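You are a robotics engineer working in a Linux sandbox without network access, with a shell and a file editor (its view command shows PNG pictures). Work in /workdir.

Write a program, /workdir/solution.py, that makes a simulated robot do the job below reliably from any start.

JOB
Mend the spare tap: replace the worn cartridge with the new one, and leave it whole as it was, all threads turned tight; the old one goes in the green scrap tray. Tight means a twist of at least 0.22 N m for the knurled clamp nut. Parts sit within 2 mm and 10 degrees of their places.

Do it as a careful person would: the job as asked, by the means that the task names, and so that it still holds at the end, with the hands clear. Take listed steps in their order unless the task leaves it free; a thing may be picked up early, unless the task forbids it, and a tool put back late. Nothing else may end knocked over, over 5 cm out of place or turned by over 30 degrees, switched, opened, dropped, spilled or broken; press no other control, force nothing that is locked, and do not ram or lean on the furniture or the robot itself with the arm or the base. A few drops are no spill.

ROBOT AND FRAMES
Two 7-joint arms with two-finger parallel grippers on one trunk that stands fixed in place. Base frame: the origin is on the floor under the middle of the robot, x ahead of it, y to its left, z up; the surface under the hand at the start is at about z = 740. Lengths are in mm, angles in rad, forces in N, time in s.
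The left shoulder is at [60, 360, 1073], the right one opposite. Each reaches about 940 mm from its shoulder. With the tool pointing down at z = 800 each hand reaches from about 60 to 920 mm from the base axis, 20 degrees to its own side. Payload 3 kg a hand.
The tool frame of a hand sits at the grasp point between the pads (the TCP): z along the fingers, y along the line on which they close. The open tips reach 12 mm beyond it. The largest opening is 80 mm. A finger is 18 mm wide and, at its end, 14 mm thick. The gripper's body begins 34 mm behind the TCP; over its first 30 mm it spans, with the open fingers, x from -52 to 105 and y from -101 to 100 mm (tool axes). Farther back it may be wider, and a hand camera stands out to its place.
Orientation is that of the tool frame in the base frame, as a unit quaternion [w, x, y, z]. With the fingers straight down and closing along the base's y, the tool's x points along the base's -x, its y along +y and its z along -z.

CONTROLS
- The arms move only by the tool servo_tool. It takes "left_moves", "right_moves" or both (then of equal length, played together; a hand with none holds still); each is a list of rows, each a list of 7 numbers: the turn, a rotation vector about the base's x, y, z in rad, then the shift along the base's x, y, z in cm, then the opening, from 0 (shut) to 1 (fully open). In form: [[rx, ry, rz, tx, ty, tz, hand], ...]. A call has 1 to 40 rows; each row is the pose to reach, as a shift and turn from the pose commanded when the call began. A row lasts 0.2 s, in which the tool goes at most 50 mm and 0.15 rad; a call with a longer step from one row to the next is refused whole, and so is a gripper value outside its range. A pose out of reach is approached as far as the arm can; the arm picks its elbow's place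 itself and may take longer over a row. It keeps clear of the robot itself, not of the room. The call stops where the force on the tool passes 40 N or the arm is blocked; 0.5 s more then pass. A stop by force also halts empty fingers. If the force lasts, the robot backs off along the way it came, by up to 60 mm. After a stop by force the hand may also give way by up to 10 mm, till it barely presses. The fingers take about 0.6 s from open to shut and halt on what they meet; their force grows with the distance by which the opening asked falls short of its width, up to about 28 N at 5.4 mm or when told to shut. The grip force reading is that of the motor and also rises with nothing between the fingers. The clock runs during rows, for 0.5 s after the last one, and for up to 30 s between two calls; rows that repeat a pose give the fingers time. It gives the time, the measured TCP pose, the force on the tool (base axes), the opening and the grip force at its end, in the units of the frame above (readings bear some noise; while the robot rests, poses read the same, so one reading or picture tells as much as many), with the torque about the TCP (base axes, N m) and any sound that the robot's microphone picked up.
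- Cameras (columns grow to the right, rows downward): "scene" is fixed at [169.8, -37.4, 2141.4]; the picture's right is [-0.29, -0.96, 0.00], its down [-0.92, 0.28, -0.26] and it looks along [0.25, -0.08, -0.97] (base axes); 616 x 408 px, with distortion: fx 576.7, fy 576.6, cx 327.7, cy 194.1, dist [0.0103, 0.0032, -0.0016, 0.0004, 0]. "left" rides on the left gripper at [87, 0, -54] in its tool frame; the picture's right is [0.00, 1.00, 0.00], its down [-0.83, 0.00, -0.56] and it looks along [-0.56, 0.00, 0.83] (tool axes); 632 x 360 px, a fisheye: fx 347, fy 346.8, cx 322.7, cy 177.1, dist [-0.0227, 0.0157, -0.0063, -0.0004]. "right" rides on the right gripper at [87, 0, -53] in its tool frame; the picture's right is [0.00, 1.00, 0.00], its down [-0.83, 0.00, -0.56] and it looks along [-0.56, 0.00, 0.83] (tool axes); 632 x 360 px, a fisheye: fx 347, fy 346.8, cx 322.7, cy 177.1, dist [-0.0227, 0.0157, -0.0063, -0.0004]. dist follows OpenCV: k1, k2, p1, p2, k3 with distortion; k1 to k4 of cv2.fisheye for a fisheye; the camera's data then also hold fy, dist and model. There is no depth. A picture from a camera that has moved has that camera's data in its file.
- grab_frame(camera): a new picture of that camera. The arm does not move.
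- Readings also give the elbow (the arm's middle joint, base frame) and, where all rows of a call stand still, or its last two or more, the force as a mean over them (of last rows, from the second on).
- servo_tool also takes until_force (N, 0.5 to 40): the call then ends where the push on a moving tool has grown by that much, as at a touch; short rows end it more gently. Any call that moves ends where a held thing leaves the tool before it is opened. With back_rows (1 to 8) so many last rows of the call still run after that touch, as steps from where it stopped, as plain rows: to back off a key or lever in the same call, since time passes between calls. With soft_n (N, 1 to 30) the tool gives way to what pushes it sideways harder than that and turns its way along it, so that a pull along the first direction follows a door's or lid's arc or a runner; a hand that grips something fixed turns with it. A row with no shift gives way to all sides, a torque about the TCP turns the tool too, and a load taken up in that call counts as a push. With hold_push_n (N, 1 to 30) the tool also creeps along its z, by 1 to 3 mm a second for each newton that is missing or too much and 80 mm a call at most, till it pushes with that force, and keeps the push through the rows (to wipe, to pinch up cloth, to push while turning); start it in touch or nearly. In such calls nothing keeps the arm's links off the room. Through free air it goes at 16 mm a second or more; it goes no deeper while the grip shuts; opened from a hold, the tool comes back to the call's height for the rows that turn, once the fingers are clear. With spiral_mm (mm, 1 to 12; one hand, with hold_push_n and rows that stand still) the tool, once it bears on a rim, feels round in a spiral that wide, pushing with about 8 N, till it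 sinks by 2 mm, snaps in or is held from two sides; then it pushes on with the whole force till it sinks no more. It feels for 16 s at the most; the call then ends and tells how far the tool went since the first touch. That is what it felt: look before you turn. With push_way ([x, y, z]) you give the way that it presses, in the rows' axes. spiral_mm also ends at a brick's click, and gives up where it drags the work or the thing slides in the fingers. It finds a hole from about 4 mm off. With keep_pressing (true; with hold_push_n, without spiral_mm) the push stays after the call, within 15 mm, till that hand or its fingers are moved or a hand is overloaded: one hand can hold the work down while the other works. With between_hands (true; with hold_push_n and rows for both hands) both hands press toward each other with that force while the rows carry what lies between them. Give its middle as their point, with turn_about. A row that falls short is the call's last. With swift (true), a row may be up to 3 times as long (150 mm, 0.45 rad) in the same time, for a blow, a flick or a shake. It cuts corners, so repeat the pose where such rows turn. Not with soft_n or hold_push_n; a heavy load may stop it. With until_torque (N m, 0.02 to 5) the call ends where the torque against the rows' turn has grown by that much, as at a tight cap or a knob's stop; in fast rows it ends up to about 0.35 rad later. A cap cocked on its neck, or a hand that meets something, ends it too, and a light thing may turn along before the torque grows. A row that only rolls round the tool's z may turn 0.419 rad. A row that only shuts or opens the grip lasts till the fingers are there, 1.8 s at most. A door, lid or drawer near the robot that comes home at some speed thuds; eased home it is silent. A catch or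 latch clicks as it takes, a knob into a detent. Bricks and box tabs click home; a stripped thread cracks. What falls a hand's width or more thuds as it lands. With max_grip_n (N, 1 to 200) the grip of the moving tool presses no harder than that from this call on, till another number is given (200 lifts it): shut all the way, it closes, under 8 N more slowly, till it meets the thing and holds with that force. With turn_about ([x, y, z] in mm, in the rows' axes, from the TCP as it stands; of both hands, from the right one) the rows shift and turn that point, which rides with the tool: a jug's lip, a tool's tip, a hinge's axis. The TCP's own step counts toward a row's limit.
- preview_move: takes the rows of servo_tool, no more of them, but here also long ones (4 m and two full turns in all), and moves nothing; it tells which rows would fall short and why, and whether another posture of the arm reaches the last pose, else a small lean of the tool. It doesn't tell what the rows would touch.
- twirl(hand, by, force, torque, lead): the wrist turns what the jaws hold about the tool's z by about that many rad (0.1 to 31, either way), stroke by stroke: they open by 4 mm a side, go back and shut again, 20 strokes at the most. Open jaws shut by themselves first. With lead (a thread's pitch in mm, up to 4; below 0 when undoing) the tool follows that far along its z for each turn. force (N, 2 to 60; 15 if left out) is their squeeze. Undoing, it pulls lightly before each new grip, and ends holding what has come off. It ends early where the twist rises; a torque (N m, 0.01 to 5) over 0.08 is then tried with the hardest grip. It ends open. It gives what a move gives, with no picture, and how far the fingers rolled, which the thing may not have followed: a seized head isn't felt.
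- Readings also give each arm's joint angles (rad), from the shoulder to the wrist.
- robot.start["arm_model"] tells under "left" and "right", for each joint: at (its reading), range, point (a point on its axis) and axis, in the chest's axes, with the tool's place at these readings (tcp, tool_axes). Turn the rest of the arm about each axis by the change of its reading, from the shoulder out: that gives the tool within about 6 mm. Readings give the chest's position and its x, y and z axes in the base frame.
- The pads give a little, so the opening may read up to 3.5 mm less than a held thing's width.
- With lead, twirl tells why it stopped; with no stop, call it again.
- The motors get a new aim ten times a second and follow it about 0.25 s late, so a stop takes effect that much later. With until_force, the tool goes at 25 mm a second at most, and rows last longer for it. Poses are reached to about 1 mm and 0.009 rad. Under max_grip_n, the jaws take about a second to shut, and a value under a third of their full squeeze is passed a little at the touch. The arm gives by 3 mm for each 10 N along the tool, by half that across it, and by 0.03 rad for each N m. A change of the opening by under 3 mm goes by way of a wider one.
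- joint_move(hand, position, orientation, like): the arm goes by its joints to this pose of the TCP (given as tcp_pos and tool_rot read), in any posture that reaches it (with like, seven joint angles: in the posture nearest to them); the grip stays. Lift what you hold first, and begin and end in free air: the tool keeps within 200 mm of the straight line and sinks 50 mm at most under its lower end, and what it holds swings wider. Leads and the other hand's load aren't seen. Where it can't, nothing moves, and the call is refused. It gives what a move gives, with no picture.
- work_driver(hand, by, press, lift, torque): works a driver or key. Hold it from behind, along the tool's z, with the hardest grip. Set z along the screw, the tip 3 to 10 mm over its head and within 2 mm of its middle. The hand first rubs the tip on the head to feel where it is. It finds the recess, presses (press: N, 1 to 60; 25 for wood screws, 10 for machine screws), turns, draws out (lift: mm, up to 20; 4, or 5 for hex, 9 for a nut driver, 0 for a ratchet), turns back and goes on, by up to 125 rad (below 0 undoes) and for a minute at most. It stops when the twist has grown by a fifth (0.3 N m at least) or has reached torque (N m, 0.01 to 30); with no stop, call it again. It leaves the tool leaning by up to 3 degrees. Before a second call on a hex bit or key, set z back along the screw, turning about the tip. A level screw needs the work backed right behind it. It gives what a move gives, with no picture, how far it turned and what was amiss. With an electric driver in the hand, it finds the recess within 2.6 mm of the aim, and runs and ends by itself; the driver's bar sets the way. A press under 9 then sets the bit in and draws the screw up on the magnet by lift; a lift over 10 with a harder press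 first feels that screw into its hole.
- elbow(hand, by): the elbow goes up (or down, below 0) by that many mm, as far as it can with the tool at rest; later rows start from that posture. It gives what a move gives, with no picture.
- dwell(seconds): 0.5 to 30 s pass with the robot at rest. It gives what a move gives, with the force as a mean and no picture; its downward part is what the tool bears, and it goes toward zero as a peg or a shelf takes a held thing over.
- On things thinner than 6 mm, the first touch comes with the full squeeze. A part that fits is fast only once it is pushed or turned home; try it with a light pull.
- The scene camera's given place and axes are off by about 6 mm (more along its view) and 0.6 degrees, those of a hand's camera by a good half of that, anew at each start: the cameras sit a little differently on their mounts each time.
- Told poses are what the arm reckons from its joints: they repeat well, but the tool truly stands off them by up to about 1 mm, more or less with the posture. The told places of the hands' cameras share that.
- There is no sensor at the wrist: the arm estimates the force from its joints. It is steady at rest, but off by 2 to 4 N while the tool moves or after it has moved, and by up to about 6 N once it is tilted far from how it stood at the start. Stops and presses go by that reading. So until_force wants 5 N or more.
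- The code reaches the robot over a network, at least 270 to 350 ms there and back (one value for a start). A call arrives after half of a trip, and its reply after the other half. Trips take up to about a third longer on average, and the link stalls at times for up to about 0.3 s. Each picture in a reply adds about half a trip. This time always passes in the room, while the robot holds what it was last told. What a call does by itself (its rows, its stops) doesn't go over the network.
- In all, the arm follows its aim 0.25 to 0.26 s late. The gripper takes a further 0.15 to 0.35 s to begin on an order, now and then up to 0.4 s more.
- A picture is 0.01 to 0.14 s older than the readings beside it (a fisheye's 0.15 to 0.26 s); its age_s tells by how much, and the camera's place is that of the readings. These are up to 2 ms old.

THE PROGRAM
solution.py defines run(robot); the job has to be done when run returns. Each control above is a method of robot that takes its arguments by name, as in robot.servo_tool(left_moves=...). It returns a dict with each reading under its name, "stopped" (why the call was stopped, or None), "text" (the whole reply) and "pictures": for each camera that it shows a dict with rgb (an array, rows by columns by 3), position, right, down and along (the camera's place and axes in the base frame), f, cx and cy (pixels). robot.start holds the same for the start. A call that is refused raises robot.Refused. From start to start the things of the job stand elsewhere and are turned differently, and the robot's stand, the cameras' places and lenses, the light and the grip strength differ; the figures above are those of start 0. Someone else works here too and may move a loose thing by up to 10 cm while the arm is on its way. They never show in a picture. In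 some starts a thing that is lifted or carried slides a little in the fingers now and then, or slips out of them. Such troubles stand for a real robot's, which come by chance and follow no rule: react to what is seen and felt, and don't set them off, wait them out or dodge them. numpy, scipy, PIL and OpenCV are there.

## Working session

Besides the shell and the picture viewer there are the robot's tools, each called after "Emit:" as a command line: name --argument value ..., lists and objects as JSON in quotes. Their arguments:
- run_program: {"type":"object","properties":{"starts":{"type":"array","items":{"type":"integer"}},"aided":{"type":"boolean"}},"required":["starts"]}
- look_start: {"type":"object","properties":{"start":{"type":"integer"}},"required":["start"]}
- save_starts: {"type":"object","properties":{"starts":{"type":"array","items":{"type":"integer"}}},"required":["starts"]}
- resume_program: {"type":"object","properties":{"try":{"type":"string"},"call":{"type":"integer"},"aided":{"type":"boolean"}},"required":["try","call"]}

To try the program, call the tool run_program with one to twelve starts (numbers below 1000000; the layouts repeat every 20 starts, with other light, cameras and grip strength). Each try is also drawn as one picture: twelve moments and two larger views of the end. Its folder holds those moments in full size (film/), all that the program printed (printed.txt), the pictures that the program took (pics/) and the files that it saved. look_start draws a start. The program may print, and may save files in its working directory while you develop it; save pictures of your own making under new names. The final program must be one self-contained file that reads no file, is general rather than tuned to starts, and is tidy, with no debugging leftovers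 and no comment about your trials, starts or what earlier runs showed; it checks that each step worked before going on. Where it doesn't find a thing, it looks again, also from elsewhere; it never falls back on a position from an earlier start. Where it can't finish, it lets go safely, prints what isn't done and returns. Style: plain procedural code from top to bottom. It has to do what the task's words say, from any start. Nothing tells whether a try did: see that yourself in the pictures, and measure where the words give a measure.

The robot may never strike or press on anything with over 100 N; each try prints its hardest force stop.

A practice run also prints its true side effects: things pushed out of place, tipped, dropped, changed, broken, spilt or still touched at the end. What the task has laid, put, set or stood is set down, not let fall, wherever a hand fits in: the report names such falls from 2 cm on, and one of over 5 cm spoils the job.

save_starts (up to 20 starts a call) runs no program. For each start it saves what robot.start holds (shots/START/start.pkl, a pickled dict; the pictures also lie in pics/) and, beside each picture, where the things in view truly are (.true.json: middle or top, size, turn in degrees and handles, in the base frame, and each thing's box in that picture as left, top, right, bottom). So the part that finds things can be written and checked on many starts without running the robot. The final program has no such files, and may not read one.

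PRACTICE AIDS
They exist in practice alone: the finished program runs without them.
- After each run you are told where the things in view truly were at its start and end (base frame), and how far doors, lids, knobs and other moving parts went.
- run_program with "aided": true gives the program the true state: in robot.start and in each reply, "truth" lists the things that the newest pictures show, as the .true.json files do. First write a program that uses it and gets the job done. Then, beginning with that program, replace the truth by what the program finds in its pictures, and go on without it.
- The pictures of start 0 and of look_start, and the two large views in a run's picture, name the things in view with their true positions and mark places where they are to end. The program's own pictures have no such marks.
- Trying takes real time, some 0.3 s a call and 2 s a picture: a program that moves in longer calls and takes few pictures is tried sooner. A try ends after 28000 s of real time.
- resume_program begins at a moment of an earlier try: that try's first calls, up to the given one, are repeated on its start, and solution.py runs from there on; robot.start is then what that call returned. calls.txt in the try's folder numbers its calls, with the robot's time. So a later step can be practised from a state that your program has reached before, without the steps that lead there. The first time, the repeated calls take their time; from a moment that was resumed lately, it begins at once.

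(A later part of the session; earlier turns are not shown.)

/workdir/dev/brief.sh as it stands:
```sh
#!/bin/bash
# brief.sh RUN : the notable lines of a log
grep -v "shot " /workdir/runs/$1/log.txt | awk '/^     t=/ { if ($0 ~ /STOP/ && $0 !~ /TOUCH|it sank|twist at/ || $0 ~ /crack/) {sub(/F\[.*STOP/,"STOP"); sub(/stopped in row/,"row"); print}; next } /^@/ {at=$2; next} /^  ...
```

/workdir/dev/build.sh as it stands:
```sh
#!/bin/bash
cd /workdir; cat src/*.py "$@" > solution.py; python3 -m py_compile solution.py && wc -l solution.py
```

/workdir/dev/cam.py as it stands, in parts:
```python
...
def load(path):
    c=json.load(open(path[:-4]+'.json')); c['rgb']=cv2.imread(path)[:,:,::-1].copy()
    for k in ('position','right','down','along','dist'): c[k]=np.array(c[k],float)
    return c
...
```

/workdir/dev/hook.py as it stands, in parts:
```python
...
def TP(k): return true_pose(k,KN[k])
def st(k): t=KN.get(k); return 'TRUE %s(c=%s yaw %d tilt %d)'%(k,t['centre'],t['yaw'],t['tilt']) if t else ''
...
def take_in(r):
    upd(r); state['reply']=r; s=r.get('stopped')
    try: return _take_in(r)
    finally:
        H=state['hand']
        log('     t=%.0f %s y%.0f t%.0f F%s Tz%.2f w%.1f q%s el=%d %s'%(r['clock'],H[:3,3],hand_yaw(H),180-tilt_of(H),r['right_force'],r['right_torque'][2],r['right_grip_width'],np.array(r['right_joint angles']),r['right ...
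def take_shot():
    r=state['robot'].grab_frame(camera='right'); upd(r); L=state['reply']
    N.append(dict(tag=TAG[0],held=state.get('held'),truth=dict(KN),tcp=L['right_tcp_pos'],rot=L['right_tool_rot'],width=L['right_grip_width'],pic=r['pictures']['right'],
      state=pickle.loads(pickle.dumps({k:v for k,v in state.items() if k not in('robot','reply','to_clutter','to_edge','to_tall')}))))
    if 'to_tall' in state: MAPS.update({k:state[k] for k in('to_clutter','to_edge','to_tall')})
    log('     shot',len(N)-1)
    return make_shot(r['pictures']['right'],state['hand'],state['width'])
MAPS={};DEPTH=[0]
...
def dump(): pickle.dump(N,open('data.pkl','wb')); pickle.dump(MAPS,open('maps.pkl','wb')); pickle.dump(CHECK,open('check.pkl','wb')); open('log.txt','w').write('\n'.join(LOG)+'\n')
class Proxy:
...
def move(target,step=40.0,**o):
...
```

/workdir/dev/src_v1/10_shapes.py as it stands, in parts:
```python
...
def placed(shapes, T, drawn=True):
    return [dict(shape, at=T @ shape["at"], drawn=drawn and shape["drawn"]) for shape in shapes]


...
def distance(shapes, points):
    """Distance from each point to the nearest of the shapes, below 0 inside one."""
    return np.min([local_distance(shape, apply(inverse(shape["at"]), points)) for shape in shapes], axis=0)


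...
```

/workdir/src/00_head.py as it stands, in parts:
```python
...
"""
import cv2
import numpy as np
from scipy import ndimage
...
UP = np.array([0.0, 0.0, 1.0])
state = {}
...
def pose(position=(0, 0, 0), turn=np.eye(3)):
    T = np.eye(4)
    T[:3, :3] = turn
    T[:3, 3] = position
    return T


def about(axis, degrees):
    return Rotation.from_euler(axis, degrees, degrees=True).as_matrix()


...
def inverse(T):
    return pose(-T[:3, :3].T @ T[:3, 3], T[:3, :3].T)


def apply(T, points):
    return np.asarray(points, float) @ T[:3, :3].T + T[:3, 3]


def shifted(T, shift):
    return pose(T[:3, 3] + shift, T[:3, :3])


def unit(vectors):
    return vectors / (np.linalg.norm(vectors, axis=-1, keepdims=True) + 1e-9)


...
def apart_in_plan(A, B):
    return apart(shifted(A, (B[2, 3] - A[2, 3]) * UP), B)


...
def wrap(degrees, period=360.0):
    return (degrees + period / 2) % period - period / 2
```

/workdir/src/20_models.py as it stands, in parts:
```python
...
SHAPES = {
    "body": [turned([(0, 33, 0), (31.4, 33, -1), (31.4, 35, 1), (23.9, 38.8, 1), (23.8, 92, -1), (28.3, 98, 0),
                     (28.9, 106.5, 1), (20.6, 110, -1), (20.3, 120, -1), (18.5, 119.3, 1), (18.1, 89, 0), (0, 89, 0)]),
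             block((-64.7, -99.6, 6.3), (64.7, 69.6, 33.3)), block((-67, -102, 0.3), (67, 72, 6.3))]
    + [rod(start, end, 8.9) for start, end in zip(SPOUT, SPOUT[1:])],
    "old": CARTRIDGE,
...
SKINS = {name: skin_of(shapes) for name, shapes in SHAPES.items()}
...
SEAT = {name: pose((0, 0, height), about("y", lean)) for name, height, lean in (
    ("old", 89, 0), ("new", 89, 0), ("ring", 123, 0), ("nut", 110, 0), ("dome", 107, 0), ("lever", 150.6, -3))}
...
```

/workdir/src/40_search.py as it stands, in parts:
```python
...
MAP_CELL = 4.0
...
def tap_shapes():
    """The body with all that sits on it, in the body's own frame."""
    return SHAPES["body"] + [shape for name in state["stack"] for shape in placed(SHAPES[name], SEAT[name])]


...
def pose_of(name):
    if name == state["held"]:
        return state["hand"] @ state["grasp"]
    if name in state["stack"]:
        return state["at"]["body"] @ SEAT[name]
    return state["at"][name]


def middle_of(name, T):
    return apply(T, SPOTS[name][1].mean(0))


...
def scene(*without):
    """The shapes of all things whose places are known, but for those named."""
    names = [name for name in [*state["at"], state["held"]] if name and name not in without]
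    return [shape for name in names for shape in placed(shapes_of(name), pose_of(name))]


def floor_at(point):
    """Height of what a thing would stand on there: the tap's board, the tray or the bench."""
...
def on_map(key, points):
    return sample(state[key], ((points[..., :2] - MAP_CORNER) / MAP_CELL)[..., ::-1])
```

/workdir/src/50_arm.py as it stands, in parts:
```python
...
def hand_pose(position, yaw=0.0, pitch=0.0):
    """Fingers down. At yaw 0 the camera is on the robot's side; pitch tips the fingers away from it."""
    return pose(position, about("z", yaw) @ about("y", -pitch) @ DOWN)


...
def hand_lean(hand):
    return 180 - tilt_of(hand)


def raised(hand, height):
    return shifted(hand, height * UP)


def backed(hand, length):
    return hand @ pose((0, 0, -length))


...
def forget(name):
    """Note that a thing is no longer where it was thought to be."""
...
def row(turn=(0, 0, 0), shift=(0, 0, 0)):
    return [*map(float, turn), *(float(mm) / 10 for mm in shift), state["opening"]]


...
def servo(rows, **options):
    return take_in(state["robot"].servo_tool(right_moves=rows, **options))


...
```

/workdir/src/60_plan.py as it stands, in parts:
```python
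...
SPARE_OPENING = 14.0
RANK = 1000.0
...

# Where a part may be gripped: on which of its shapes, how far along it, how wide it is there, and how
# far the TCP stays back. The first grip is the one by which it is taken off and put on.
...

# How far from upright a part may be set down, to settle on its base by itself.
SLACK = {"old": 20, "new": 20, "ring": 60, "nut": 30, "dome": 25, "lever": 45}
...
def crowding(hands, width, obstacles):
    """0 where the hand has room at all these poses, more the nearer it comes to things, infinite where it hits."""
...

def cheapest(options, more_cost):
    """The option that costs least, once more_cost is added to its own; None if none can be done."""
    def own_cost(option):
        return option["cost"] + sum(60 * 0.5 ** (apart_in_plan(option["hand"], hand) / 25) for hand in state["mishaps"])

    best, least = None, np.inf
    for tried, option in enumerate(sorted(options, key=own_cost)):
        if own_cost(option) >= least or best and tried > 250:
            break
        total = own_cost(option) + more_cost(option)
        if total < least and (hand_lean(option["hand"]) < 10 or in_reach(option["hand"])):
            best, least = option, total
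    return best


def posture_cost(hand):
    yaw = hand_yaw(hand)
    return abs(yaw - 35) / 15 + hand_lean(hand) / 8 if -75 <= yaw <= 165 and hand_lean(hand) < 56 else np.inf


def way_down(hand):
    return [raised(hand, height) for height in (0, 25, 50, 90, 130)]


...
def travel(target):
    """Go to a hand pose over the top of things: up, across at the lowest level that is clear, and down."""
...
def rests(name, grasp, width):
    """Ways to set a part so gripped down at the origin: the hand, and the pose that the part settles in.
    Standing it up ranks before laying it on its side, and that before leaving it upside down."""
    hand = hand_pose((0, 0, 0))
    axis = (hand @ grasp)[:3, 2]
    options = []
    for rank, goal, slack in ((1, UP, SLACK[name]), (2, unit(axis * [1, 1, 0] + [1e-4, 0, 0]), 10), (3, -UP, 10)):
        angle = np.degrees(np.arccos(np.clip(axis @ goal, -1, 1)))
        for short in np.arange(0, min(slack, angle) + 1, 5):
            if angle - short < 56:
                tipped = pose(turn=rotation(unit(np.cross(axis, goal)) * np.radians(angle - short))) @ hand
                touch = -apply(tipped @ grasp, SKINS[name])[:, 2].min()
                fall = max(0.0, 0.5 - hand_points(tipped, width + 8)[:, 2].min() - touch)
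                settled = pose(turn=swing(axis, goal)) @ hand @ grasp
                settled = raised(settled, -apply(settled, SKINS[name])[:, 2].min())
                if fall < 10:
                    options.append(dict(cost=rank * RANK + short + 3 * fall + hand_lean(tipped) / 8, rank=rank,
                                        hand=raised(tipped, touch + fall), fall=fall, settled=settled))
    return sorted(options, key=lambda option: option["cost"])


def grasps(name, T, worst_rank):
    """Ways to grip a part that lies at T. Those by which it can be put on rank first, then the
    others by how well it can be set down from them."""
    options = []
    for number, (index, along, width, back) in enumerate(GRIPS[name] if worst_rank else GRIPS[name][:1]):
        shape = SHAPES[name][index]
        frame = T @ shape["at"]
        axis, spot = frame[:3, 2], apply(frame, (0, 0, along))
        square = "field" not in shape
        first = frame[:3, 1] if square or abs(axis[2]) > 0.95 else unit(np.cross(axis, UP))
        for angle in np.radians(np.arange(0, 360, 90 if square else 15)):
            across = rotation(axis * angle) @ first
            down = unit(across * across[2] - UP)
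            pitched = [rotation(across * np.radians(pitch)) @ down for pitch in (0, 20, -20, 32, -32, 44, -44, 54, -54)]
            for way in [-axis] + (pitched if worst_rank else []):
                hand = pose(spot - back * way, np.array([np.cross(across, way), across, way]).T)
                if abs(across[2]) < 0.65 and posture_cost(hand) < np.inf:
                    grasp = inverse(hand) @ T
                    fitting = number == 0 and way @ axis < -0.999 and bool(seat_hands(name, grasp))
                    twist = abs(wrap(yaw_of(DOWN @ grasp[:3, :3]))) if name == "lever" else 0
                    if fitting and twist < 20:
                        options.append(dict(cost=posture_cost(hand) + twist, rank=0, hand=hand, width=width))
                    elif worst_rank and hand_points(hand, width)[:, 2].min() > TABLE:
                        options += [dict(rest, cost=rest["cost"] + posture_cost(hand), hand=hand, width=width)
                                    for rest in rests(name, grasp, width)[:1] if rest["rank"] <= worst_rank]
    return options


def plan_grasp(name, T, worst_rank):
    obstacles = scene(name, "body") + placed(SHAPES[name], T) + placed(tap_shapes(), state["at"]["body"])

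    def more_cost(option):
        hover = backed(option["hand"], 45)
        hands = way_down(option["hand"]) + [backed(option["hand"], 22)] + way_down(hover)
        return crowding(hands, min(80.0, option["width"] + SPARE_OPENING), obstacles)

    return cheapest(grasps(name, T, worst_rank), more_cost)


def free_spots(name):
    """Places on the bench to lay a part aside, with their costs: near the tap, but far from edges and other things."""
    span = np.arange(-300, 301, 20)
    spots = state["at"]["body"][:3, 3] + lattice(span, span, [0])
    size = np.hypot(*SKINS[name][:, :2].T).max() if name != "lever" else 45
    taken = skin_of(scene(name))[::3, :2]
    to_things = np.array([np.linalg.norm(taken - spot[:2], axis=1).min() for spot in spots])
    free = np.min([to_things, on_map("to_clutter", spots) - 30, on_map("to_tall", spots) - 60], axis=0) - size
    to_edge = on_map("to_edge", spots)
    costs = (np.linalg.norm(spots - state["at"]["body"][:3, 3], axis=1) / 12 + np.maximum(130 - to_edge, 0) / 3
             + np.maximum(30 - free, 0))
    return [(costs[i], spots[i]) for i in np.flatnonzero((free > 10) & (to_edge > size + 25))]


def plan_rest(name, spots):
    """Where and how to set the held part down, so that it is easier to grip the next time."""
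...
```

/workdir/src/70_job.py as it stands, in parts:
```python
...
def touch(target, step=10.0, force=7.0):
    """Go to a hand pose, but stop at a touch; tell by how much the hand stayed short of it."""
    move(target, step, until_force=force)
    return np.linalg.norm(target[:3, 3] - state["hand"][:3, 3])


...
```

```bash
cd /workdir; dev/brief.sh 023_start7 160 | tail -40; echo ======; dev/brief.sh 023_start8 160 | tail -30; ls runs/023_start7 runs/023_start7/film
```

```text
 ** DROP dome at [549. -65.9 952.1] (@30)
 !! set_down dome it slipped out of the fingers (@30)
 examine dome 0.57 q=0.57 c=[548.6 -62.1 760.8] yaw -0 tilt 1.2 TRUE dome(c=[549, -63, 761] yaw -8 tilt 0) 2.1s
 ** DROP old at [ 526.2 -101.6 958.3] (@106)
 !! set_down old it slipped out of the fingers (@106)
 examine old 0.41 q=0.41 c=[450.2 -78.9 756.6] yaw -138.8 tilt 90.7 TRUE old(c=[451, -79, 757] yaw 127 tilt 90) 5.1s
 examine old 0.39 q=0.39 c=[450.1 -79.3 757.4] yaw -140.8 tilt 90.7 TRUE old(c=[451, -79, 757] yaw 127 tilt 90) 5.9s
 examine old 0.17 q=0.17 c=[625.8 158.1 777.4] yaw -148.8 tilt 176.2 TRUE old(c=[451, -79, 757] yaw 127 tilt 90) 5.9s
 examine old 0.32 q=0.32 c=[816.3 339.4 781.5] yaw 31.6 tilt 133.1 TRUE old(c=[451, -79, 757] yaw 127 tilt 90) 5.1s
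 examine old 0.17 q=0.17 c=[627.4 163.3 775.4] yaw -34.9 tilt 177.6 TRUE old(c=[451, -79, 757] yaw 127 tilt 90) 7.6s
 examine old 0.42 q=0.42 c=[449.9 -79.2 757.3] yaw -138.1 tilt 90.4 TRUE old(c=[451, -79, 757] yaw 127 tilt 90) 5.7s
 plan_grasp old None 0s
 plan_grasp old None 0.2s
 !! pick old there is no room to grip it (@115)
======
 t=237 [ 391.7 -361.1 995.6] y-70 t37 STOP row 10: the arm was blocked 
 !! pick nut the arm was stopped on its way (@114)
 plan_grasp nut None 0s
 plan_grasp nut cost 2037.8 hand [ 396.1 -361.7 762.4] y-75 lean 44 fall 3.5 0.4s
 t=244 [ 391. -361.9 995.3] y-70 t37 STOP row 10: the arm was blocked 
 !! pick nut the arm was stopped on its way (@117)
 plan_grasp nut None 0s
 plan_grasp nut cost 2037.8 hand [ 396.1 -361.7 762.4] y-75 lean 44 fall 3.5 0.4s
 t=250 [ 391.7 -361.5 994.8] y-70 t37 STOP row 10: the arm was blocked 
 !! pick nut the arm was stopped on its way (@120)
 plan_grasp nut None 0s
 plan_grasp nut cost 2037.8 hand [ 396.1 -361.7 762.4] y-75 lean 44 fall 3.5 0.4s
 t=257 [ 391.4 -360.7 994.9] y-69 t37 STOP row 10: the arm was blocked (hand on something outside) 
 !! pick nut the arm was stopped on its way (@123)
 plan_grasp nut None 0s
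 plan_grasp nut cost 2037.8 hand [ 396.1 -361.7 762.4] y-75 lean 44 fall 3.5 0.5s
 t=263 [ 391. -361.6 995.6] y-69 t37 STOP row 10: the arm was blocked (hand on something outside) 
 !! pick nut the arm was stopped on its way (@126)
 plan_grasp nut None 0s
 plan_grasp nut cost 2037.8 hand [ 396.1 -361.7 762.4] y-75 lean 44 fall 3.5 0.5s
 t=271 [ 391.2 -361.7 995.3] y-69 t37 STOP row 10: the arm was blocked 
 !! pick nut the arm was stopped on its way (@129)
 plan_grasp nut None 0s
 plan_grasp nut cost 2037.8 hand [ 396.1 -361.7 762.4] y-75 lean 44 fall 3.5 0.5s
 t=279 [ 373.7 -325.3 995.9] y-63 t26 STOP row 8: the arm was blocked (forearm on something outside) 
 !! pick nut the arm was stopped on its way (@133)
 plan_grasp nut None 0s
 plan_grasp nut cost 2037.8 hand [ 396.1 -361.7 762.4] y-75 lean 44 fall 3.5 0.5s
 t=286 [ 390.7 -349.4 993.9] y-69 t37 STOP row 10: the arm was blocked (hand on something outside) 
 !! pick nut the arm was stopped on its way (@137)
runs/023_start7:
calls.txt
check.pkl
data.pkl
film
film.png
log.txt
maps.pkl
pics
printed.txt
solution.py

runs/023_start7/film:
00_0s.png
01_21s.png
02_52s.png
03_72s.png
04_92s.png
05_111s.png
06_143s.png
07_171s.png
08_205s.png
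09_244s.png
10_317s.png
11_376s.png
```

View /workdir/start0/pics/000_scene.png

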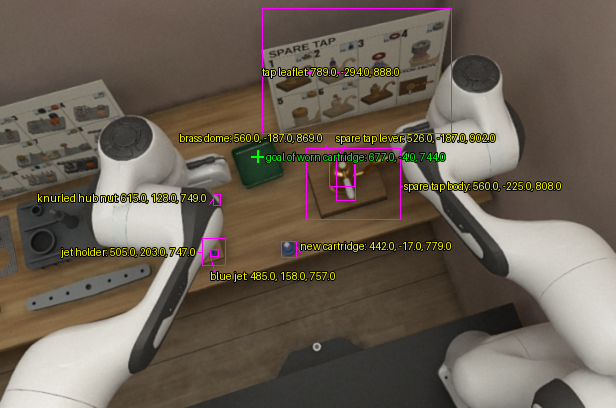

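```bash
cd /workdir; cp -r src dev/src_v2; python3 - <<'E'
import re
p='src/60_plan.py'; s=open(p).read()
s=s.replace('''        return option["cost"] + sum(60 * 0.5 ** (apart_in_plan(option["hand"], hand) / 25) for hand in state["mishaps"])
''','''        blame = sum(0.5 ** (apart_in_plan(option["hand"], hand) / 25) for hand in state["mishaps"])
        return option["cost"] + (60 * blame ** 3 + 40 * blame if blame < 2.5 else np.inf)
''')
s=s.replace('''    for rank, goal, slack in ((1, UP, SLACK[name]), (2, unit(axis * [1, 1, 0] + [1e-4, 0, 0]), 10), (3, -UP, 10)):
''','''    level = unit(axis * [1, 1, 0] + [1e-4, 0, 0])
    for rank, goal, slack in ((1, UP, SLACK[name]), (1 if name == "old" else 2, level, 10), (3, -UP, 10)):
''')
s=s.replace('''def plan_grasp(name, T, worst_rank):
    obstacles = scene(name, "body") +''','''def plan_grasp(name, T, worst_rank, ignoring=()):
    obstacles = scene(name, "body", *ignoring) +''')
open(p,'w').write(s)
E
cat > dev/mc.py <<'E'
# Monte Carlo of recovery plans: mc.py SEED N
exec(open('/workdir/dev/t.py').read())
import copy,collections
def in_reach(h): return True
W={**pickle.load(open('/workdir/dev/w0.pkl','rb')),**pickle.load(open('/workdir/dev/w1.pkl','rb'))}
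rng=np.random.default_rng(int(sys.argv[1]))
def land(k,a,b):
    for _ in range(200):
        if k=='lever': att=rng.choice([0,90,-90,130,-130,180],p=[.3,.2,.2,.1,.1,.1]); R=about('xz',(att,rng.uniform(0,360)))
        else:
            att=rng.choice([0,90,180],p={'old':[.2,.8,0],'new':[.2,.8,0],'ring':[.95,.05,0],'nut':[.4,.2,.4],'dome':[.45,.15,.4]}[k]); R=about('zyz',(rng.uniform(0,360),att,rng.uniform(0,360)))
        u=np.clip(rng.uniform(-.2,1.2),0,1); p=a+u*(b-a)+np.r_[rng.normal(0,45,2),0]
        T=pose(p-R@SKINS[k].mean(0),R); sk=apply(T,SKINS[k]); T[2,3]+=floor_at(p)-sk[:,2].min()
        others=scene(k)
        gap=lambda T:distance(others,apply(T,SKINS[k])[apply(T,SKINS[k])[:,2]>floor_at(p)+2]).min()
        if gap(T)<0 or on_map('to_tall',sk).min()<0: continue
        if att==90 and k!='lever' and rng.random()<.6:
            d=np.cross(R[:,2],UP)*rng.choice([-1,1]); L=rng.exponential(80)
            for _ in range(int(L/2)):
                T2=shifted(T,2*d); sk=apply(T2,SKINS[k])
                if gap(T2)<0 or on_map('to_tall',sk).min()<0 or floor_at(sk.mean(0))!=floor_at(p): break
                T=T2
        return att,T
def setup():
    r=list(W)[rng.integers(len(W))]; k,a,b,st=W[r]['cases'][rng.integers(10)]
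    state.update(copy.deepcopy(st)); state.update(W[r]['maps']); state.update(held=None,mishaps=[],last_seen={})
    state['turning_place']=state['at']['body'][:2,3]+(-50,60)
    att,T=land(k,a,b); state['at'][k]=T
    return r,k,att,T
def hold(k,g):
    T=pose_of(k); forget(k); state.update(held=k,grasp=inverse(g['hand'])@T,width=g['width'],hand=g['hand'])
def recover(k):
    out=[]
    for i in range(6):
        T=pose_of(k); g=plan_grasp(k,T,0) or plan_grasp(k,T,3)
        if not g:
            nb=[o for o in state['at'] if o in SEAT and o!=k]
            return out+['ROOM' if plan_grasp(k,T,3,nb) else 'NOGRASP']
        if g['rank']==0 and k!='old': return out+['ok']
        hold(k,g)
        p=k=='old' and plan_rest(k,[(0,state['at']['tray'][:3,3]+4*UP)])
        if p: return out+['tray%d'%hand_lean(p['hand']),'ok']
        p=plan_rest(k,free_spots(k))
        if not p: return out+['NOREST']
        state['held']=None; state['at'][k]=p['settled']; out.append('r%d(%d>%d,f%d)'%(g['rank'],hand_lean(g['hand']),hand_lean(p['hand']),p['fall']))
    return out+['LOOP']
if __name__=='__main__':
    C=collections.Counter(); bad=[]
    for i in range(int(sys.argv[2])):
        r,k,att,T=setup(); st=copy.deepcopy({x:state[x] for x in('at','stack')}); t=time.time()
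        o=recover(k); C[o[-1]]+=1
        loc=apply(inverse(st['at']['body']),middle_of(k,T))
        print(i,r[9:],k,att,loc.round().astype(int),' '.join(o),'%.0fs'%(time.time()-t),flush=True)
        if o[-1]!='ok': bad.append((r,k,att,st,o))
    print(C); pickle.dump(bad,open('/workdir/dev/bad%s.pkl'%sys.argv[1],'wb'))
E
(OMP_NUM_THREADS=1 timeout 550 python3 dev/mc.py 1 100 > dev/mc1.txt 2>&1 &  OMP_NUM_THREADS=1 timeout 550 python3 dev/mc.py 2 100 > dev/mc2.txt 2>&1; wait); tail -n1 dev/mc1.txt dev/mc2.txt; cat dev/mc1.txt dev/mc2.txt | grep -v " ok " | head -60
```

```text
==> dev/mc1.txt <==
Counter({'ok': 79, 'NOGRASP': 17, 'LOOP': 2, 'ROOM': 2})

==> dev/mc2.txt <==
Counter({'ok': 74, 'NOGRASP': 25, 'LOOP': 1})
0 3 new 90 [133  34  17] r2(0>0,f0) r2(0>0,f0) r2(0>0,f0) r2(0>0,f0) r2(0>0,f0) r2(0>0,f0) LOOP 15s
2 28 ring 0 [127 171   4] NOGRASP 0s
10 24 lever 90 [ 32 -83  46] NOGRASP 1s
13 16 new 90 [ 62 190  17] ROOM 0s
20 26 dome 180 [56 11 55] NOGRASP 3s
25 26 lever 180 [ 24 -73  49] NOGRASP 2s
34 29 old 90 [-62  27  50] r1(18>0,f0) r1(0>0,f0) r1(0>0,f0) r1(0>0,f0) r1(0>0,f0) r1(0>0,f0) LOOP 3s
35 25 lever -90 [ 69 -43  46] NOGRASP 1s
45 27 ring 0 [ 14 -76  38] NOGRASP 2s
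47 25 lever 90 [  33 -119   13] NOGRASP 0s
48 26 ring 0 [-30 145   8] NOGRASP 1s
60 29 lever 90 [ -19 -133   13] NOGRASP 0s
67 20 old 90 [83 25 17] NOGRASP 0s
68 3 new 90 [-36 -43  50] NOGRASP 1s
72 28 dome 0 [  -4 -132   21] NOGRASP 2s
76 3 nut 180 [ 90 -30   0] NOGRASP 1s
79 16 lever 90 [79  6 46] NOGRASP 1s
82 20 lever 130 [ 36 225  16] NOGRASP 1s
85 25 ring 0 [33 25 38] NOGRASP 2s
96 28 ring 0 [-77 154   8] ROOM 1s
97 3 ring 0 [-21  66  38] NOGRASP 1s
Counter({'ok': 79, 'NOGRASP': 17, 'LOOP': 2, 'ROOM': 2})
1 29 lever 0 [  27 -128    9] NOGRASP 1s
2 27 ring 0 [ 30 -94  38] NOGRASP 2s
4 25 ring 0 [49 33 38] NOGRASP 1s
5 26 ring 0 [53 26 38] NOGRASP 1s
15 20 ring 0 [-34  26  38] NOGRASP 1s
17 26 ring 0 [-32 -26  38] NOGRASP 1s
20 25 dome 90 [46 49 62] NOGRASP 1s
23 24 ring 0 [   6 -179    4] NOGRASP 0s
24 29 ring 0 [-64 184   8] NOGRASP 1s
27 23 lever 0 [  63 -132    9] NOGRASP 1s
28 16 lever 90 [  -6 -111   13] NOGRASP 0s
30 25 ring 0 [  40 -164    4] NOGRASP 0s
31 20 ring 0 [61 46 38] NOGRASP 1s
42 3 new 90 [165  69  17] NOGRASP 0s
44 21 nut 0 [  15 -130   26] NOGRASP 1s
48 29 lever 90 [  85 -117   13] NOGRASP 0s
52 25 ring 0 [ 6 52 38] NOGRASP 2s
54 24 new 90 [148  77  17] NOGRASP 0s
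57 25 lever -90 [  32 -144   13] NOGRASP 0s
63 21 ring 0 [-50  12  38] NOGRASP 2s
67 20 lever -90 [-64  92  13] NOGRASP 0s
69 27 lever 90 [-26 -66  46] NOGRASP 1s
84 29 lever 90 [ 22 -62  46] NOGRASP 1s
86 25 ring 0 [-31  60  38] NOGRASP 1s
90 29 new 90 [61 67 50] r2(30>0,f0) r2(0>0,f0) r2(0>0,f0) r2(0>0,f0) r2(0>0,f0) r2(0>0,f0) LOOP 18s
92 28 nut 90 [60 -2 58] NOGRASP 1s
Counter({'ok': 74, 'NOGRASP': 25, 'LOOP': 1})
```

```bash
cd /workdir; cat > dev/c6.py <<'E'
def run(robot):
    robot=Proxy(robot)
    d='/workdir/runs/023_start7/'; i,st_,dr=pickle.load(open(d+'check.pkl','rb'))[106]
    MAPS.update(pickle.load(open(d+'maps.pkl','rb'))); MAPS.update({k:np.where(v<0,0.5-ndimage.distance_transform_edt(v<0),ndimage.distance_transform_edt(v>=0)-0.5)*MAP_CELL for k,v in MAPS.items()}); state.update(MAPS); state.update(pickle.loads(st_)); state['robot']=robot
    state['held']=None
    if 'old' in state['stack']: state['stack'].remove('old')
    take_in(robot.start)
    try:
        state['at']['old']=pose((450,-79,757),about('yz',(90,-138)))@pose((0,0,-39))
        for k,push in (('ring',5),('dome',5),('lever',5),('nut',5),('ring',2)):
            T=state['at'][k]; m=middle_of(k,T) if k!='lever' else apply(T,(-25,0,0)); top=apply(T,SKINS[k])[:,2].max()
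            obs=scene(k)
            best=None
            for yaw in range(-60,160,20):
                for a in range(0,360,30):
                    dd=about('z',a)@[40,0,0]; h=hand_pose((m[0],m[1],top+12),yaw)
                    c=crowding(way_down(h)+[shifted(h,dd)],0,obs)+posture_cost(h)+max(0,25-distance(obs,apply(shifted(T,dd),SKINS[k])).min())+max(0,60-on_map('to_tall',(m+dd)[None])[0])
                    if best is None or c<best[0]: best=(c,h,dd)
            c,h,dd=best
            state['opening']=0.0
            travel(raised(h,40)); take_shot(); a=st(k)
            touch(raised(h,-15),3.0,5.0)
            servo([row(shift=dd*(i+1)/8) for i in range(8)]+[row(shift=dd)],hold_push_n=push,push_way=[0,0,-1])
            f=state['reply']['right_force']
            move(raised(state['hand'],50),15.0); take_shot()
            print(k,push,dd,f,a,st(k))
            state['at'][k]=shifted(T,TP(k)[:3,3]*[1,1,0]-T[:3,3]*[1,1,0])
    except Exception: print(traceback.format_exc()[-600:])
    finally: dump()
E
dev/build.sh dev/hook.py dev/c6.py
```

```text
1638 solution.py
```

Emit:
resume_program --try "023_start7" --call 115 --aided true

```text
start 7: the program ran to its end; ended at 337 s after 48 calls; force stops 2, the hardest at 40 N; side effects: tp worn was dropped, not set down; picture: runs/024_start7/film.png
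truly, at the start (base frame, mm): new cartridge middle [411.0, -82.0, 779.0], turned 1.0 degrees; spare tap lever middle [476.0, -187.0, 902.0], turned -90.0 degrees; brass dome middle [510.0, -187.0, 869.0], turned -90.0 degrees; green scrap tray top [555.0, 39.0, 744.0], turned -179.0 degrees; green scrap tray middle [555.0, 39.0, 754.0], turned -179.0 degrees; tap leaflet middle [725.0, -103.0, 888.0], turned -101.0 degrees; blue jet middle [475.0, 158.0, 757.0], turned -90.0 degrees; blue jet middle [435.0, 158.0, 757.0], turned -90.0 degrees; knurled hub nut middle [565.0, 128.0, 749.0], turned -90.0 degrees; white jet middle [475.0, 203.0, 757.0], turned -90.0 degrees; white jet middle [435.0, 203.0, 757.0], turned -90.0 degrees; jet holder middle [455.0, 203.0, 747.0], turned -90.0 degrees; salt strainer middle [565.0, 198.0, 756.0], turned -90.0 degrees; spare tap body middle [510.0, -225.0, 808.0], turned -90.0 degrees; white jet middle [475.0, 248.0, 757.0], turned -90.0 degrees; salt cap middle [655.0, 178.0, 756.0], turned -90.0 degrees
truly, at the end (base frame, mm): new cartridge middle [410.0, -81.0, 779.0], turned 1.0 degrees; thrust ring middle [615.0, -408.0, 744.0], turned -70.0 degrees; spare tap lever middle [515.0, -406.0, 752.0], turned -100.0 degrees; knurled clamp nut middle [450.0, -19.0, 753.0], turned -109.0 degrees; brass dome middle [555.0, -58.0, 761.0], turned -9.0 degrees; worn cartridge middle [451.0, -79.0, 757.0], turned 127.0 degrees; green scrap tray top [555.0, 39.0, 744.0], turned -179.0 degrees; spare tap body middle [510.0, -225.0, 808.0], turned -90.0 degrees; tap leaflet middle [725.0, -103.0, 888.0], turned -101.0 degrees
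ring 5 [40.  0.  0.] [-1.2, -1.5, 4.5] TRUE ring(c=[609.0, -407.0, 744.0] yaw -69 tilt 0) TRUE ring(c=[642.0, -408.0, 744.0] yaw -70 tilt 0)
dome 5 [40.  0.  0.] [-0.1, -1.8, -0.5] TRUE dome(c=[551.0, -58.0, 761.0] yaw -9 tilt 0) TRUE dome(c=[555.0, -58.0, 761.0] yaw -9 tilt 0)
lever 5 [-40.   0.   0.] [2.6, -0.7, 5.0] TRUE lever(c=[526.0, -405.0, 752.0] yaw -100 tilt 0) TRUE lever(c=[515.0, -406.0, 752.0] yaw -100 tilt 0)
nut 5 [ 0. 40.  0.] [-0.6, -1.5, 1.4] TRUE nut(c=[450.0, -25.0, 753.0] yaw -109 tilt 0) TRUE nut(c=[450.0, -19.0, 753.0] yaw -109 tilt 0)
ring 2 [-40.   0.   0.] [1.1, -0.7, 2.8] TRUE ring(c=[642.0, -408.0, 744.0] yaw -70 tilt 0) TRUE ring(c=[615.0, -408.0, 744.0] yaw -70 tilt 0)
```

```bash
cd /workdir; grep -v "shot " runs/024_start7/log.txt | sed 's/ q\[.*\] el/ el/' | cut -c1-150 | head -50
```

```text
     t=244 [536.8 -45.1 957.9] y19 t0 F[0.4, -3.0, -0.1] Tz-0.09 w0.0 el=-289  
     t=246 [537.  -45.3 992.6] y19 t0 F[0.4, -1.1, 1.2] Tz-0.04 w0.0 el=-295  
     t=247 [537.1 -45.8 992.2] y19 t0 F[0.5, -1.4, 0.5] Tz0.02 w0.0 el=-286  
     t=250 [ 608.1 -406.   992.2] y40 t0 F[0.5, 0.3, 1.8] Tz-0.18 w0.0 el=-360  
     t=252 [ 607.8 -406.6  992.2] y40 t0 F[0.1, -1.5, 1.1] Tz-0.09 w0.0 el=-365  
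     t=254 [ 608.4 -405.8  800.2] y40 t0 F[0.6, 0.2, 0.3] Tz0.08 w0.0 el=-367  
     t=258 [ 608.8 -406.4  761.4] y40 t0 F[0.3, -3.1, 1.4] Tz0.05 w0.0 el=-369 STOP stopped in row 15: TOUCH 
     t=261 [ 647.7 -407.   761.4] y40 t0 F[-1.2, -1.5, 4.5] Tz-0.04 w0.0 el=-370  
     t=263 [ 648.  -406.7  810.6] y40 t0 F[1.1, -1.2, -1.5] Tz-0.05 w0.0 el=-369  
     t=266 [ 647.9 -406.6  886.8] y40 t0 F[0.9, -0.6, 1.2] Tz-0.01 w0.0 el=-367  
     t=268 [ 459.9 -125.7  887.1] y40 t0 F[2.5, -0.4, -0.2] Tz0.02 w0.0 el=-309  
     t=270 [ 460.1 -126.7  887.1] y20 t0 F[0.8, -0.7, 0.0] Tz-0.06 w0.0 el=-309  
     t=271 [548.3 -61.6 886.2] y20 t0 F[-0.4, -0.9, 0.9] Tz-0.07 w0.0 el=-276  
     t=273 [549.2 -62.3 835.9] y20 t0 F[1.5, 0.6, 0.7] Tz-0.04 w0.0 el=-264  
     t=278 [548.3 -62.3 795.1] y20 t0 F[0.7, 0.3, -0.1] Tz-0.01 w0.0 el=-255 STOP stopped in row 16: TOUCH 
     t=279 [560.1 -61.8 796.1] y20 t0 F[-0.1, -1.8, -0.5] Tz-0.07 w14.0 el=-255 STOP stopped in row 4: the force on the tool passed its limit at 40 N 
     t=281 [559.2 -61.9 845.1] y20 t0 F[0.0, -0.5, -0.9] Tz-0.06 w0.0 el=-267  
     t=284 [559.3 -61.6 992.7] y20 t0 F[-1.0, -0.1, 0.2] Tz0.02 w0.0 el=-296  
     t=285 [559.5 -61.5 992.5] y20 t0 F[-1.7, -0.7, 0.2] Tz-0.10 w0.0 el=-290  
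     t=288 [ 533.3 -406.3  992.3] y60 t0 F[0.4, -1.3, 0.5] Tz-0.07 w0.0 el=-373  
     t=289 [ 533.3 -406.   992.4] y60 t0 F[2.1, -2.3, 1.4] Tz0.01 w0.0 el=-367  
     t=291 [ 533.7 -406.5  815.7] y60 t0 F[1.6, -1.5, 0.2] Tz0.04 w0.0 el=-369  
     t=296 [ 533.7 -406.1  774.4] y60 t0 F[0.6, 0.4, 1.5] Tz-0.02 w0.0 el=-372 STOP stopped in row 16: TOUCH 
     t=298 [ 494.4 -405.6  769.3] y60 t0 F[2.6, -0.7, 5.0] Tz-0.03 w0.0 el=-372  
     t=300 [ 493.6 -405.7  817.5] y60 t0 F[-0.2, -1.8, -0.1] Tz-0.04 w0.0 el=-370  
     t=303 [ 493.5 -406.   917.1] y60 t0 F[0.4, -0.7, 0.6] Tz0.04 w0.0 el=-368  
     t=306 [449.1 -24.5 916.9] y100 t0 F[1.3, -0.3, 1.7] Tz-0.04 w0.0 el=-290  
     t=308 [450.1 -25.8 817.5] y100 t0 F[0.1, -0.4, 1.7] Tz0.05 w0.0 el=-262  
     t=312 [449.3 -24.8 778.1] y100 t0 F[0.3, -0.5, 1.2] Tz-0.02 w0.0 el=-248 STOP stopped in row 16: TOUCH 
     t=314 [449.   -5.8 777.9] y100 t0 F[-0.6, -1.5, 1.4] Tz-0.14 w0.0 el=-240 STOP stopped in row 6: the force on the tool passed its limit at 40 N (
     t=316 [449.9  -5.9 828.2] y100 t0 F[0.7, -0.7, 0.1] Tz-0.04 w0.0 el=-259  
     t=319 [449.8  -5.9 992.1] y100 t0 F[0.7, 0.4, 1.3] Tz0.02 w0.0 el=-301  
     t=320 [449.6  -6.  992. ] y100 t0 F[-0.7, -0.4, 1.2] Tz-0.02 w0.0 el=-297  
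     t=323 [ 641.9 -408.3  991.9] y40 t0 F[0.3, -2.8, 0.4] Tz-0.04 w0.0 el=-350  
     t=325 [ 641.6 -408.5  991.6] y40 t0 F[0.8, -1.1, 0.6] Tz-0.07 w0.0 el=-364  
     t=327 [ 642.3 -407.7  801.2] y40 t0 F[0.3, -0.2, 1.1] Tz-0.03 w0.0 el=-363  
     t=332 [ 642.9 -407.9  761.6] y40 t0 F[0.2, -0.9, 1.1] Tz-0.10 w0.0 el=-366 STOP stopped in row 16: TOUCH 
     t=334 [ 602.3 -408.4  761.4] y40 t0 F[1.1, -0.7, 2.8] Tz0.06 w0.0 el=-368  
     t=336 [ 602.2 -408.3  810.7] y40 t0 F[0.5, -1.0, 0.2] Tz-0.06 w0.0 el=-366  
```

```bash
cd /workdir; python3 - <<'E'
p='src/60_plan.py'; s=open(p).read()
old=s[s.index('# Where a part may be gripped'):s.index('# How far from upright')]
new='''# Where a part may be gripped: on which of its shapes, how far along it, how wide it is there, and how far
# the TCP stays back and aside. The first grip is the one by which it is taken off and put on.
CARTRIDGE_GRIPS = [(1, 68, 10, 0, 0), (1, 62, 10, 6, 0), (0, 41, 24.2, 0, 0), (0, 41, 24.2, 6, 0), (0, 20, 34.2, 6, 0)]
GRIPS = {"old": CARTRIDGE_GRIPS, "new": CARTRIDGE_GRIPS,
         "ring": [(0, 6, 34.2, 8, 0), (0, 4.5, 34.2, 2, 0), (0, 5.5, 34.2, 9, 6), (0, 5.5, 34.2, 9, -6)],
         "nut": [(0, 20, 49.2, 7, 0), (0, 13, 49.2, 0, 0), (0, 13, 49.2, 6, 0), (0, 6, 49.2, 4, 0)],
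         "dome": [(0, 24, 57.4, 5.5, 0), (0, 20, 57.4, 0, 0), (0, 14, 57.4, 5, 0), (0, 7, 57.4, 0, 0)],
         "lever": [(0, 9.4, 25.6, 4, 0), (0, 9.4, 25.6, 9, 0), (1, 38, 13.6, 4, 0), (1, 38, 13.6, 8, 0),
                   (1, 54, 15.6, 7, 0)]}

'''
s=s.replace(old,new)
s=s.replace("for number, (index, along, width, back) in","for number, (index, along, width, back, aside) in")
s=s.replace('''                hand = pose(spot - back * way, np.array([np.cross(across, way), across, way]).T)
''','''                hand = pose(spot, np.array([np.cross(across, way), across, way]).T) @ pose((aside, 0, -back))
''')
old=s[s.index('def plan_grasp'):s.index('def free_spots')]
new='''def plan_grasp(name, T, worst_rank, ignoring=()):
    obstacles = scene(name, "body", *ignoring) + placed(SHAPES[name], T) + placed(tap_shapes(), state["at"]["body"])

    def more_cost(option):
        hover = backed(option["hand"], 45)
        hands = way_down(option["hand"]) + [backed(option["hand"], 22)] + way_down(hover)
        return crowding(hands, option["opening"], obstacles)

    return cheapest([dict(option, cost=option["cost"] + cost, opening=option["width"] + spare)
                     for option in grasps(name, T, worst_rank) for spare, cost in ((SPARE_OPENING, 0), (7, 30))], more_cost)


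def plan_nudge(name):
    """How to bring a part into the open with the shut fingers: by a push from the side or, if it is
    flat or rolls, by pressing on its top."""
    T, others = pose_of(name), scene(name)
    skin, middle = apply(T, SKINS[name]), middle_of(name, T)
    low, high = skin[:, 2].min(), skin[:, 2].max()
    sides = skin[skin[:, 2] > low + 3]
    rolls = name != "lever" and abs(T[2, 2]) < 0.3
    options, outcomes = [], {}
    for heading in range(0, 360, 15):
        way = about("z", heading)[:, 0]
        behind = 21 - ((skin - middle) @ way)[np.abs((skin - middle) @ np.cross(UP, way)) < 17].min()
        starts = [(middle - behind * way, 0.75 * low + 0.25 * high, 8, 0)]
        if name == "ring" and not rolls or rolls and abs(way @ T[:3, 2]) < 0.3:
            starts.append((middle, high, 8, 20))
        for length in (25, 50, 75, 110):
            path = np.concatenate([sides + step * way for step in np.arange(5, length + 1, 10)])
            if distance(others, path).min() < min(distance(others, sides).min(), 0) - 1.5 or on_map("to_tall", path).min() < 15:
                break
            end = shifted(T, length * way)
            end = raised(end, floor_at(middle_of(name, end)) - low)
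            for (spot, height, extra, cost), yaw, pitch in itertools.product(starts, range(-75, 166, 15), (0, 25, -25, 40, 54)):
                hand = backed(hand_pose((*spot[:2], height + 9 * abs(np.sin(np.radians(pitch)))), yaw, pitch), 12)
                options.append(dict(cost=cost + posture_cost(hand) + length / 5 + abs(wrap(yaw - heading, 90)) / 3
                                    + (T[2, 3] - end[2, 3]), hand=hand, shift=(length + extra) * way, end=end,
                                    key=(heading, length)))

    def more_cost(option):
        hand = option["hand"]
        swept = [shifted(hand, share * option["shift"]) for share in (0.25, 0.5, 0.75)]
        cost = crowding(way_down(hand) + swept + way_down(shifted(hand, option["shift"])), 0, others)
        cost += crowding(way_down(raised(hand, 1)), 0, placed(SHAPES[name], T)) / 10
        if cost < np.inf and option["key"] not in outcomes:
            outcomes[option["key"]] = plan_grasp(name, option["end"], 3)
        return cost + (0 if outcomes.get(option["key"]) else RANK)

    return cheapest(options, more_cost, 5000)


'''
s=s.replace(old,new)
s=s.replace('def cheapest(options, more_cost):','def cheapest(options, more_cost, patience=250):').replace("best and tried > 250","best and tried > patience")
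s=s.replace('''             + np.maximum(30 - free, 0))''','''             + np.maximum(30 - free, 0) + (not state["fitting"]) * np.maximum(100 - free, 0) / 3)''')
open(p,'w').write(s)
p='src/00_head.py'; s=open(p).read()
s=s.replace('import cv2\n','import itertools\n\nimport cv2\n'); open(p,'w').write(s)
p='dev/mc.py'; s=open(p).read()
s=s.replace("width=g['width'],hand=g['hand'])","width=g['width'],hand=g['hand'],fitting=g['rank']==0)")
s=s.replace("""            return out+['ROOM' if plan_grasp(k,T,3,nb) else 'NOGRASP']""","""            o=[o for o in nb if np.linalg.norm((pose_of(o)-T)[:2,3])<180 and plan_grasp(k,T,3,[o])]
            if o: out.append('room-'+o[0]); del state['at'][o[0]]; continue
            n=plan_nudge(k)
            if not n: return out+['NOGRASP']
            state['at'][k]=n['end']; out.append('nudge(%d,l%d,c%d)'%(n['key'][1],hand_lean(n['hand']),n['cost'])); continue""")
open(p,'w').write(s)
E
(OMP_NUM_THREADS=1 timeout 570 python3 dev/mc.py 1 100 > dev/mc1.txt 2>&1 &  OMP_NUM_THREADS=1 timeout 570 python3 dev/mc.py 2 100 > dev/mc2.txt 2>&1; wait); tail -n1 dev/mc1.txt dev/mc2.txt; cat dev/mc1.txt dev/mc2.txt | awk '!/ ok / || /nudge|room/' | cut -c1-130| head -60
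```

```text
==> dev/mc1.txt <==
Counter({'ok': 86, 'NOGRASP': 11, 'LOOP': 3})

==> dev/mc2.txt <==
Counter({'ok': 89, 'NOGRASP': 10, 'LOOP': 1})
0 3 new 90 [133  34  17] r2(0>0,f0) r2(0>0,f0) r2(0>0,f0) r2(0>0,f0) r2(0>0,f0) r2(0>0,f0) LOOP 17s
2 28 ring 0 [127 171   4] room-new r1(20>20,f0) ok 2s
10 24 lever 90 [ 32 -83  46] nudge(25,l0,c18) nudge(25,l24,c21) nudge(25,l39,c12) NOGRASP 59s
13 16 new 90 [ 62 190  17] room-dome r1(44>41,f0) ok 1s
20 26 dome 180 [56 11 55] NOGRASP 6s
25 26 lever 180 [ 24 -73  49] NOGRASP 10s
34 29 old 90 [-62  27  50] r1(18>0,f0) r1(0>0,f0) r1(0>0,f0) r1(0>0,f0) r1(0>0,f0) r1(0>0,f0) LOOP 3s
35 25 lever -90 [ 69 -43  46] NOGRASP 5s
45 27 ring 0 [ 14 -76  38] NOGRASP 31s
47 25 lever 90 [  33 -119   13] NOGRASP 8s
60 29 lever 90 [ -19 -133   13] nudge(25,l24,c16) nudge(25,l24,c8) NOGRASP 40s
67 20 old 90 [83 25 17] nudge(25,l0,c7) NOGRASP 17s
68 3 new 90 [-36 -43  50] nudge(25,l39,c36) r2(30>0,f0) r1(30>55,f1) ok 15s
72 28 dome 0 [  -4 -132   21] NOGRASP 10s
76 3 nut 180 [ 90 -30   0] nudge(75,l24,c35) r3(32>32,f0) r2(44>36,f4) r1(24>40,f8) ok 26s
79 16 lever 90 [79  6 46] nudge(25,l0,c14) nudge(25,l24,c9) NOGRASP 45s
85 25 ring 0 [33 25 38] NOGRASP 22s
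95 27 new 90 [-117   69   17] r2(0>0,f0) r2(0>0,f0) r2(0>0,f0) r2(0>0,f0) r2(0>0,f0) r2(0>0,f0) LOOP 19s
96 28 ring 0 [-77 154   8] room-old ok 1s
Counter({'ok': 86, 'NOGRASP': 11, 'LOOP': 3})
1 29 lever 0 [  27 -128    9] NOGRASP 11s
2 27 ring 0 [ 30 -94  38] NOGRASP 32s
5 26 ring 0 [53 26 38] NOGRASP 20s
17 26 ring 0 [-32 -26  38] nudge(25,l39,c31) r1(32>27,f0) ok 44s
20 25 dome 90 [46 49 62] nudge(25,l24,c15) nudge(50,l24,c33) r2(20>20,f0) r1(24>55,f0) ok 29s
27 23 lever 0 [  63 -132    9] nudge(25,l24,c15) r1(20>20,f0) ok 4s
28 16 lever 90 [  -6 -111   13] NOGRASP 8s
42 3 new 90 [165  69  17] nudge(50,l0,c12) r2(20>20,f0) r1(20>55,f0) ok 5s
44 21 nut 0 [  15 -130   26] NOGRASP 11s
48 29 lever 90 [  85 -117   13] NOGRASP 7s
54 24 new 90 [148  77  17] NOGRASP 0s
67 20 lever -90 [-64  92  13] nudge(25,l24,c14) r1(24>30,f0) ok 4s
69 27 lever 90 [-26 -66  46] nudge(25,l39,c12) NOGRASP 45s
84 29 lever 90 [ 22 -62  46] NOGRASP 12s
90 29 new 90 [61 67 50] r2(30>0,f0) r2(0>0,f0) r2(0>0,f0) r2(0>0,f0) r2(0>0,f0) r2(0>0,f0) LOOP 20s
92 28 nut 90 [60 -2 58] NOGRASP 9s
Counter({'ok': 89, 'NOGRASP': 10, 'LOOP': 1})
```

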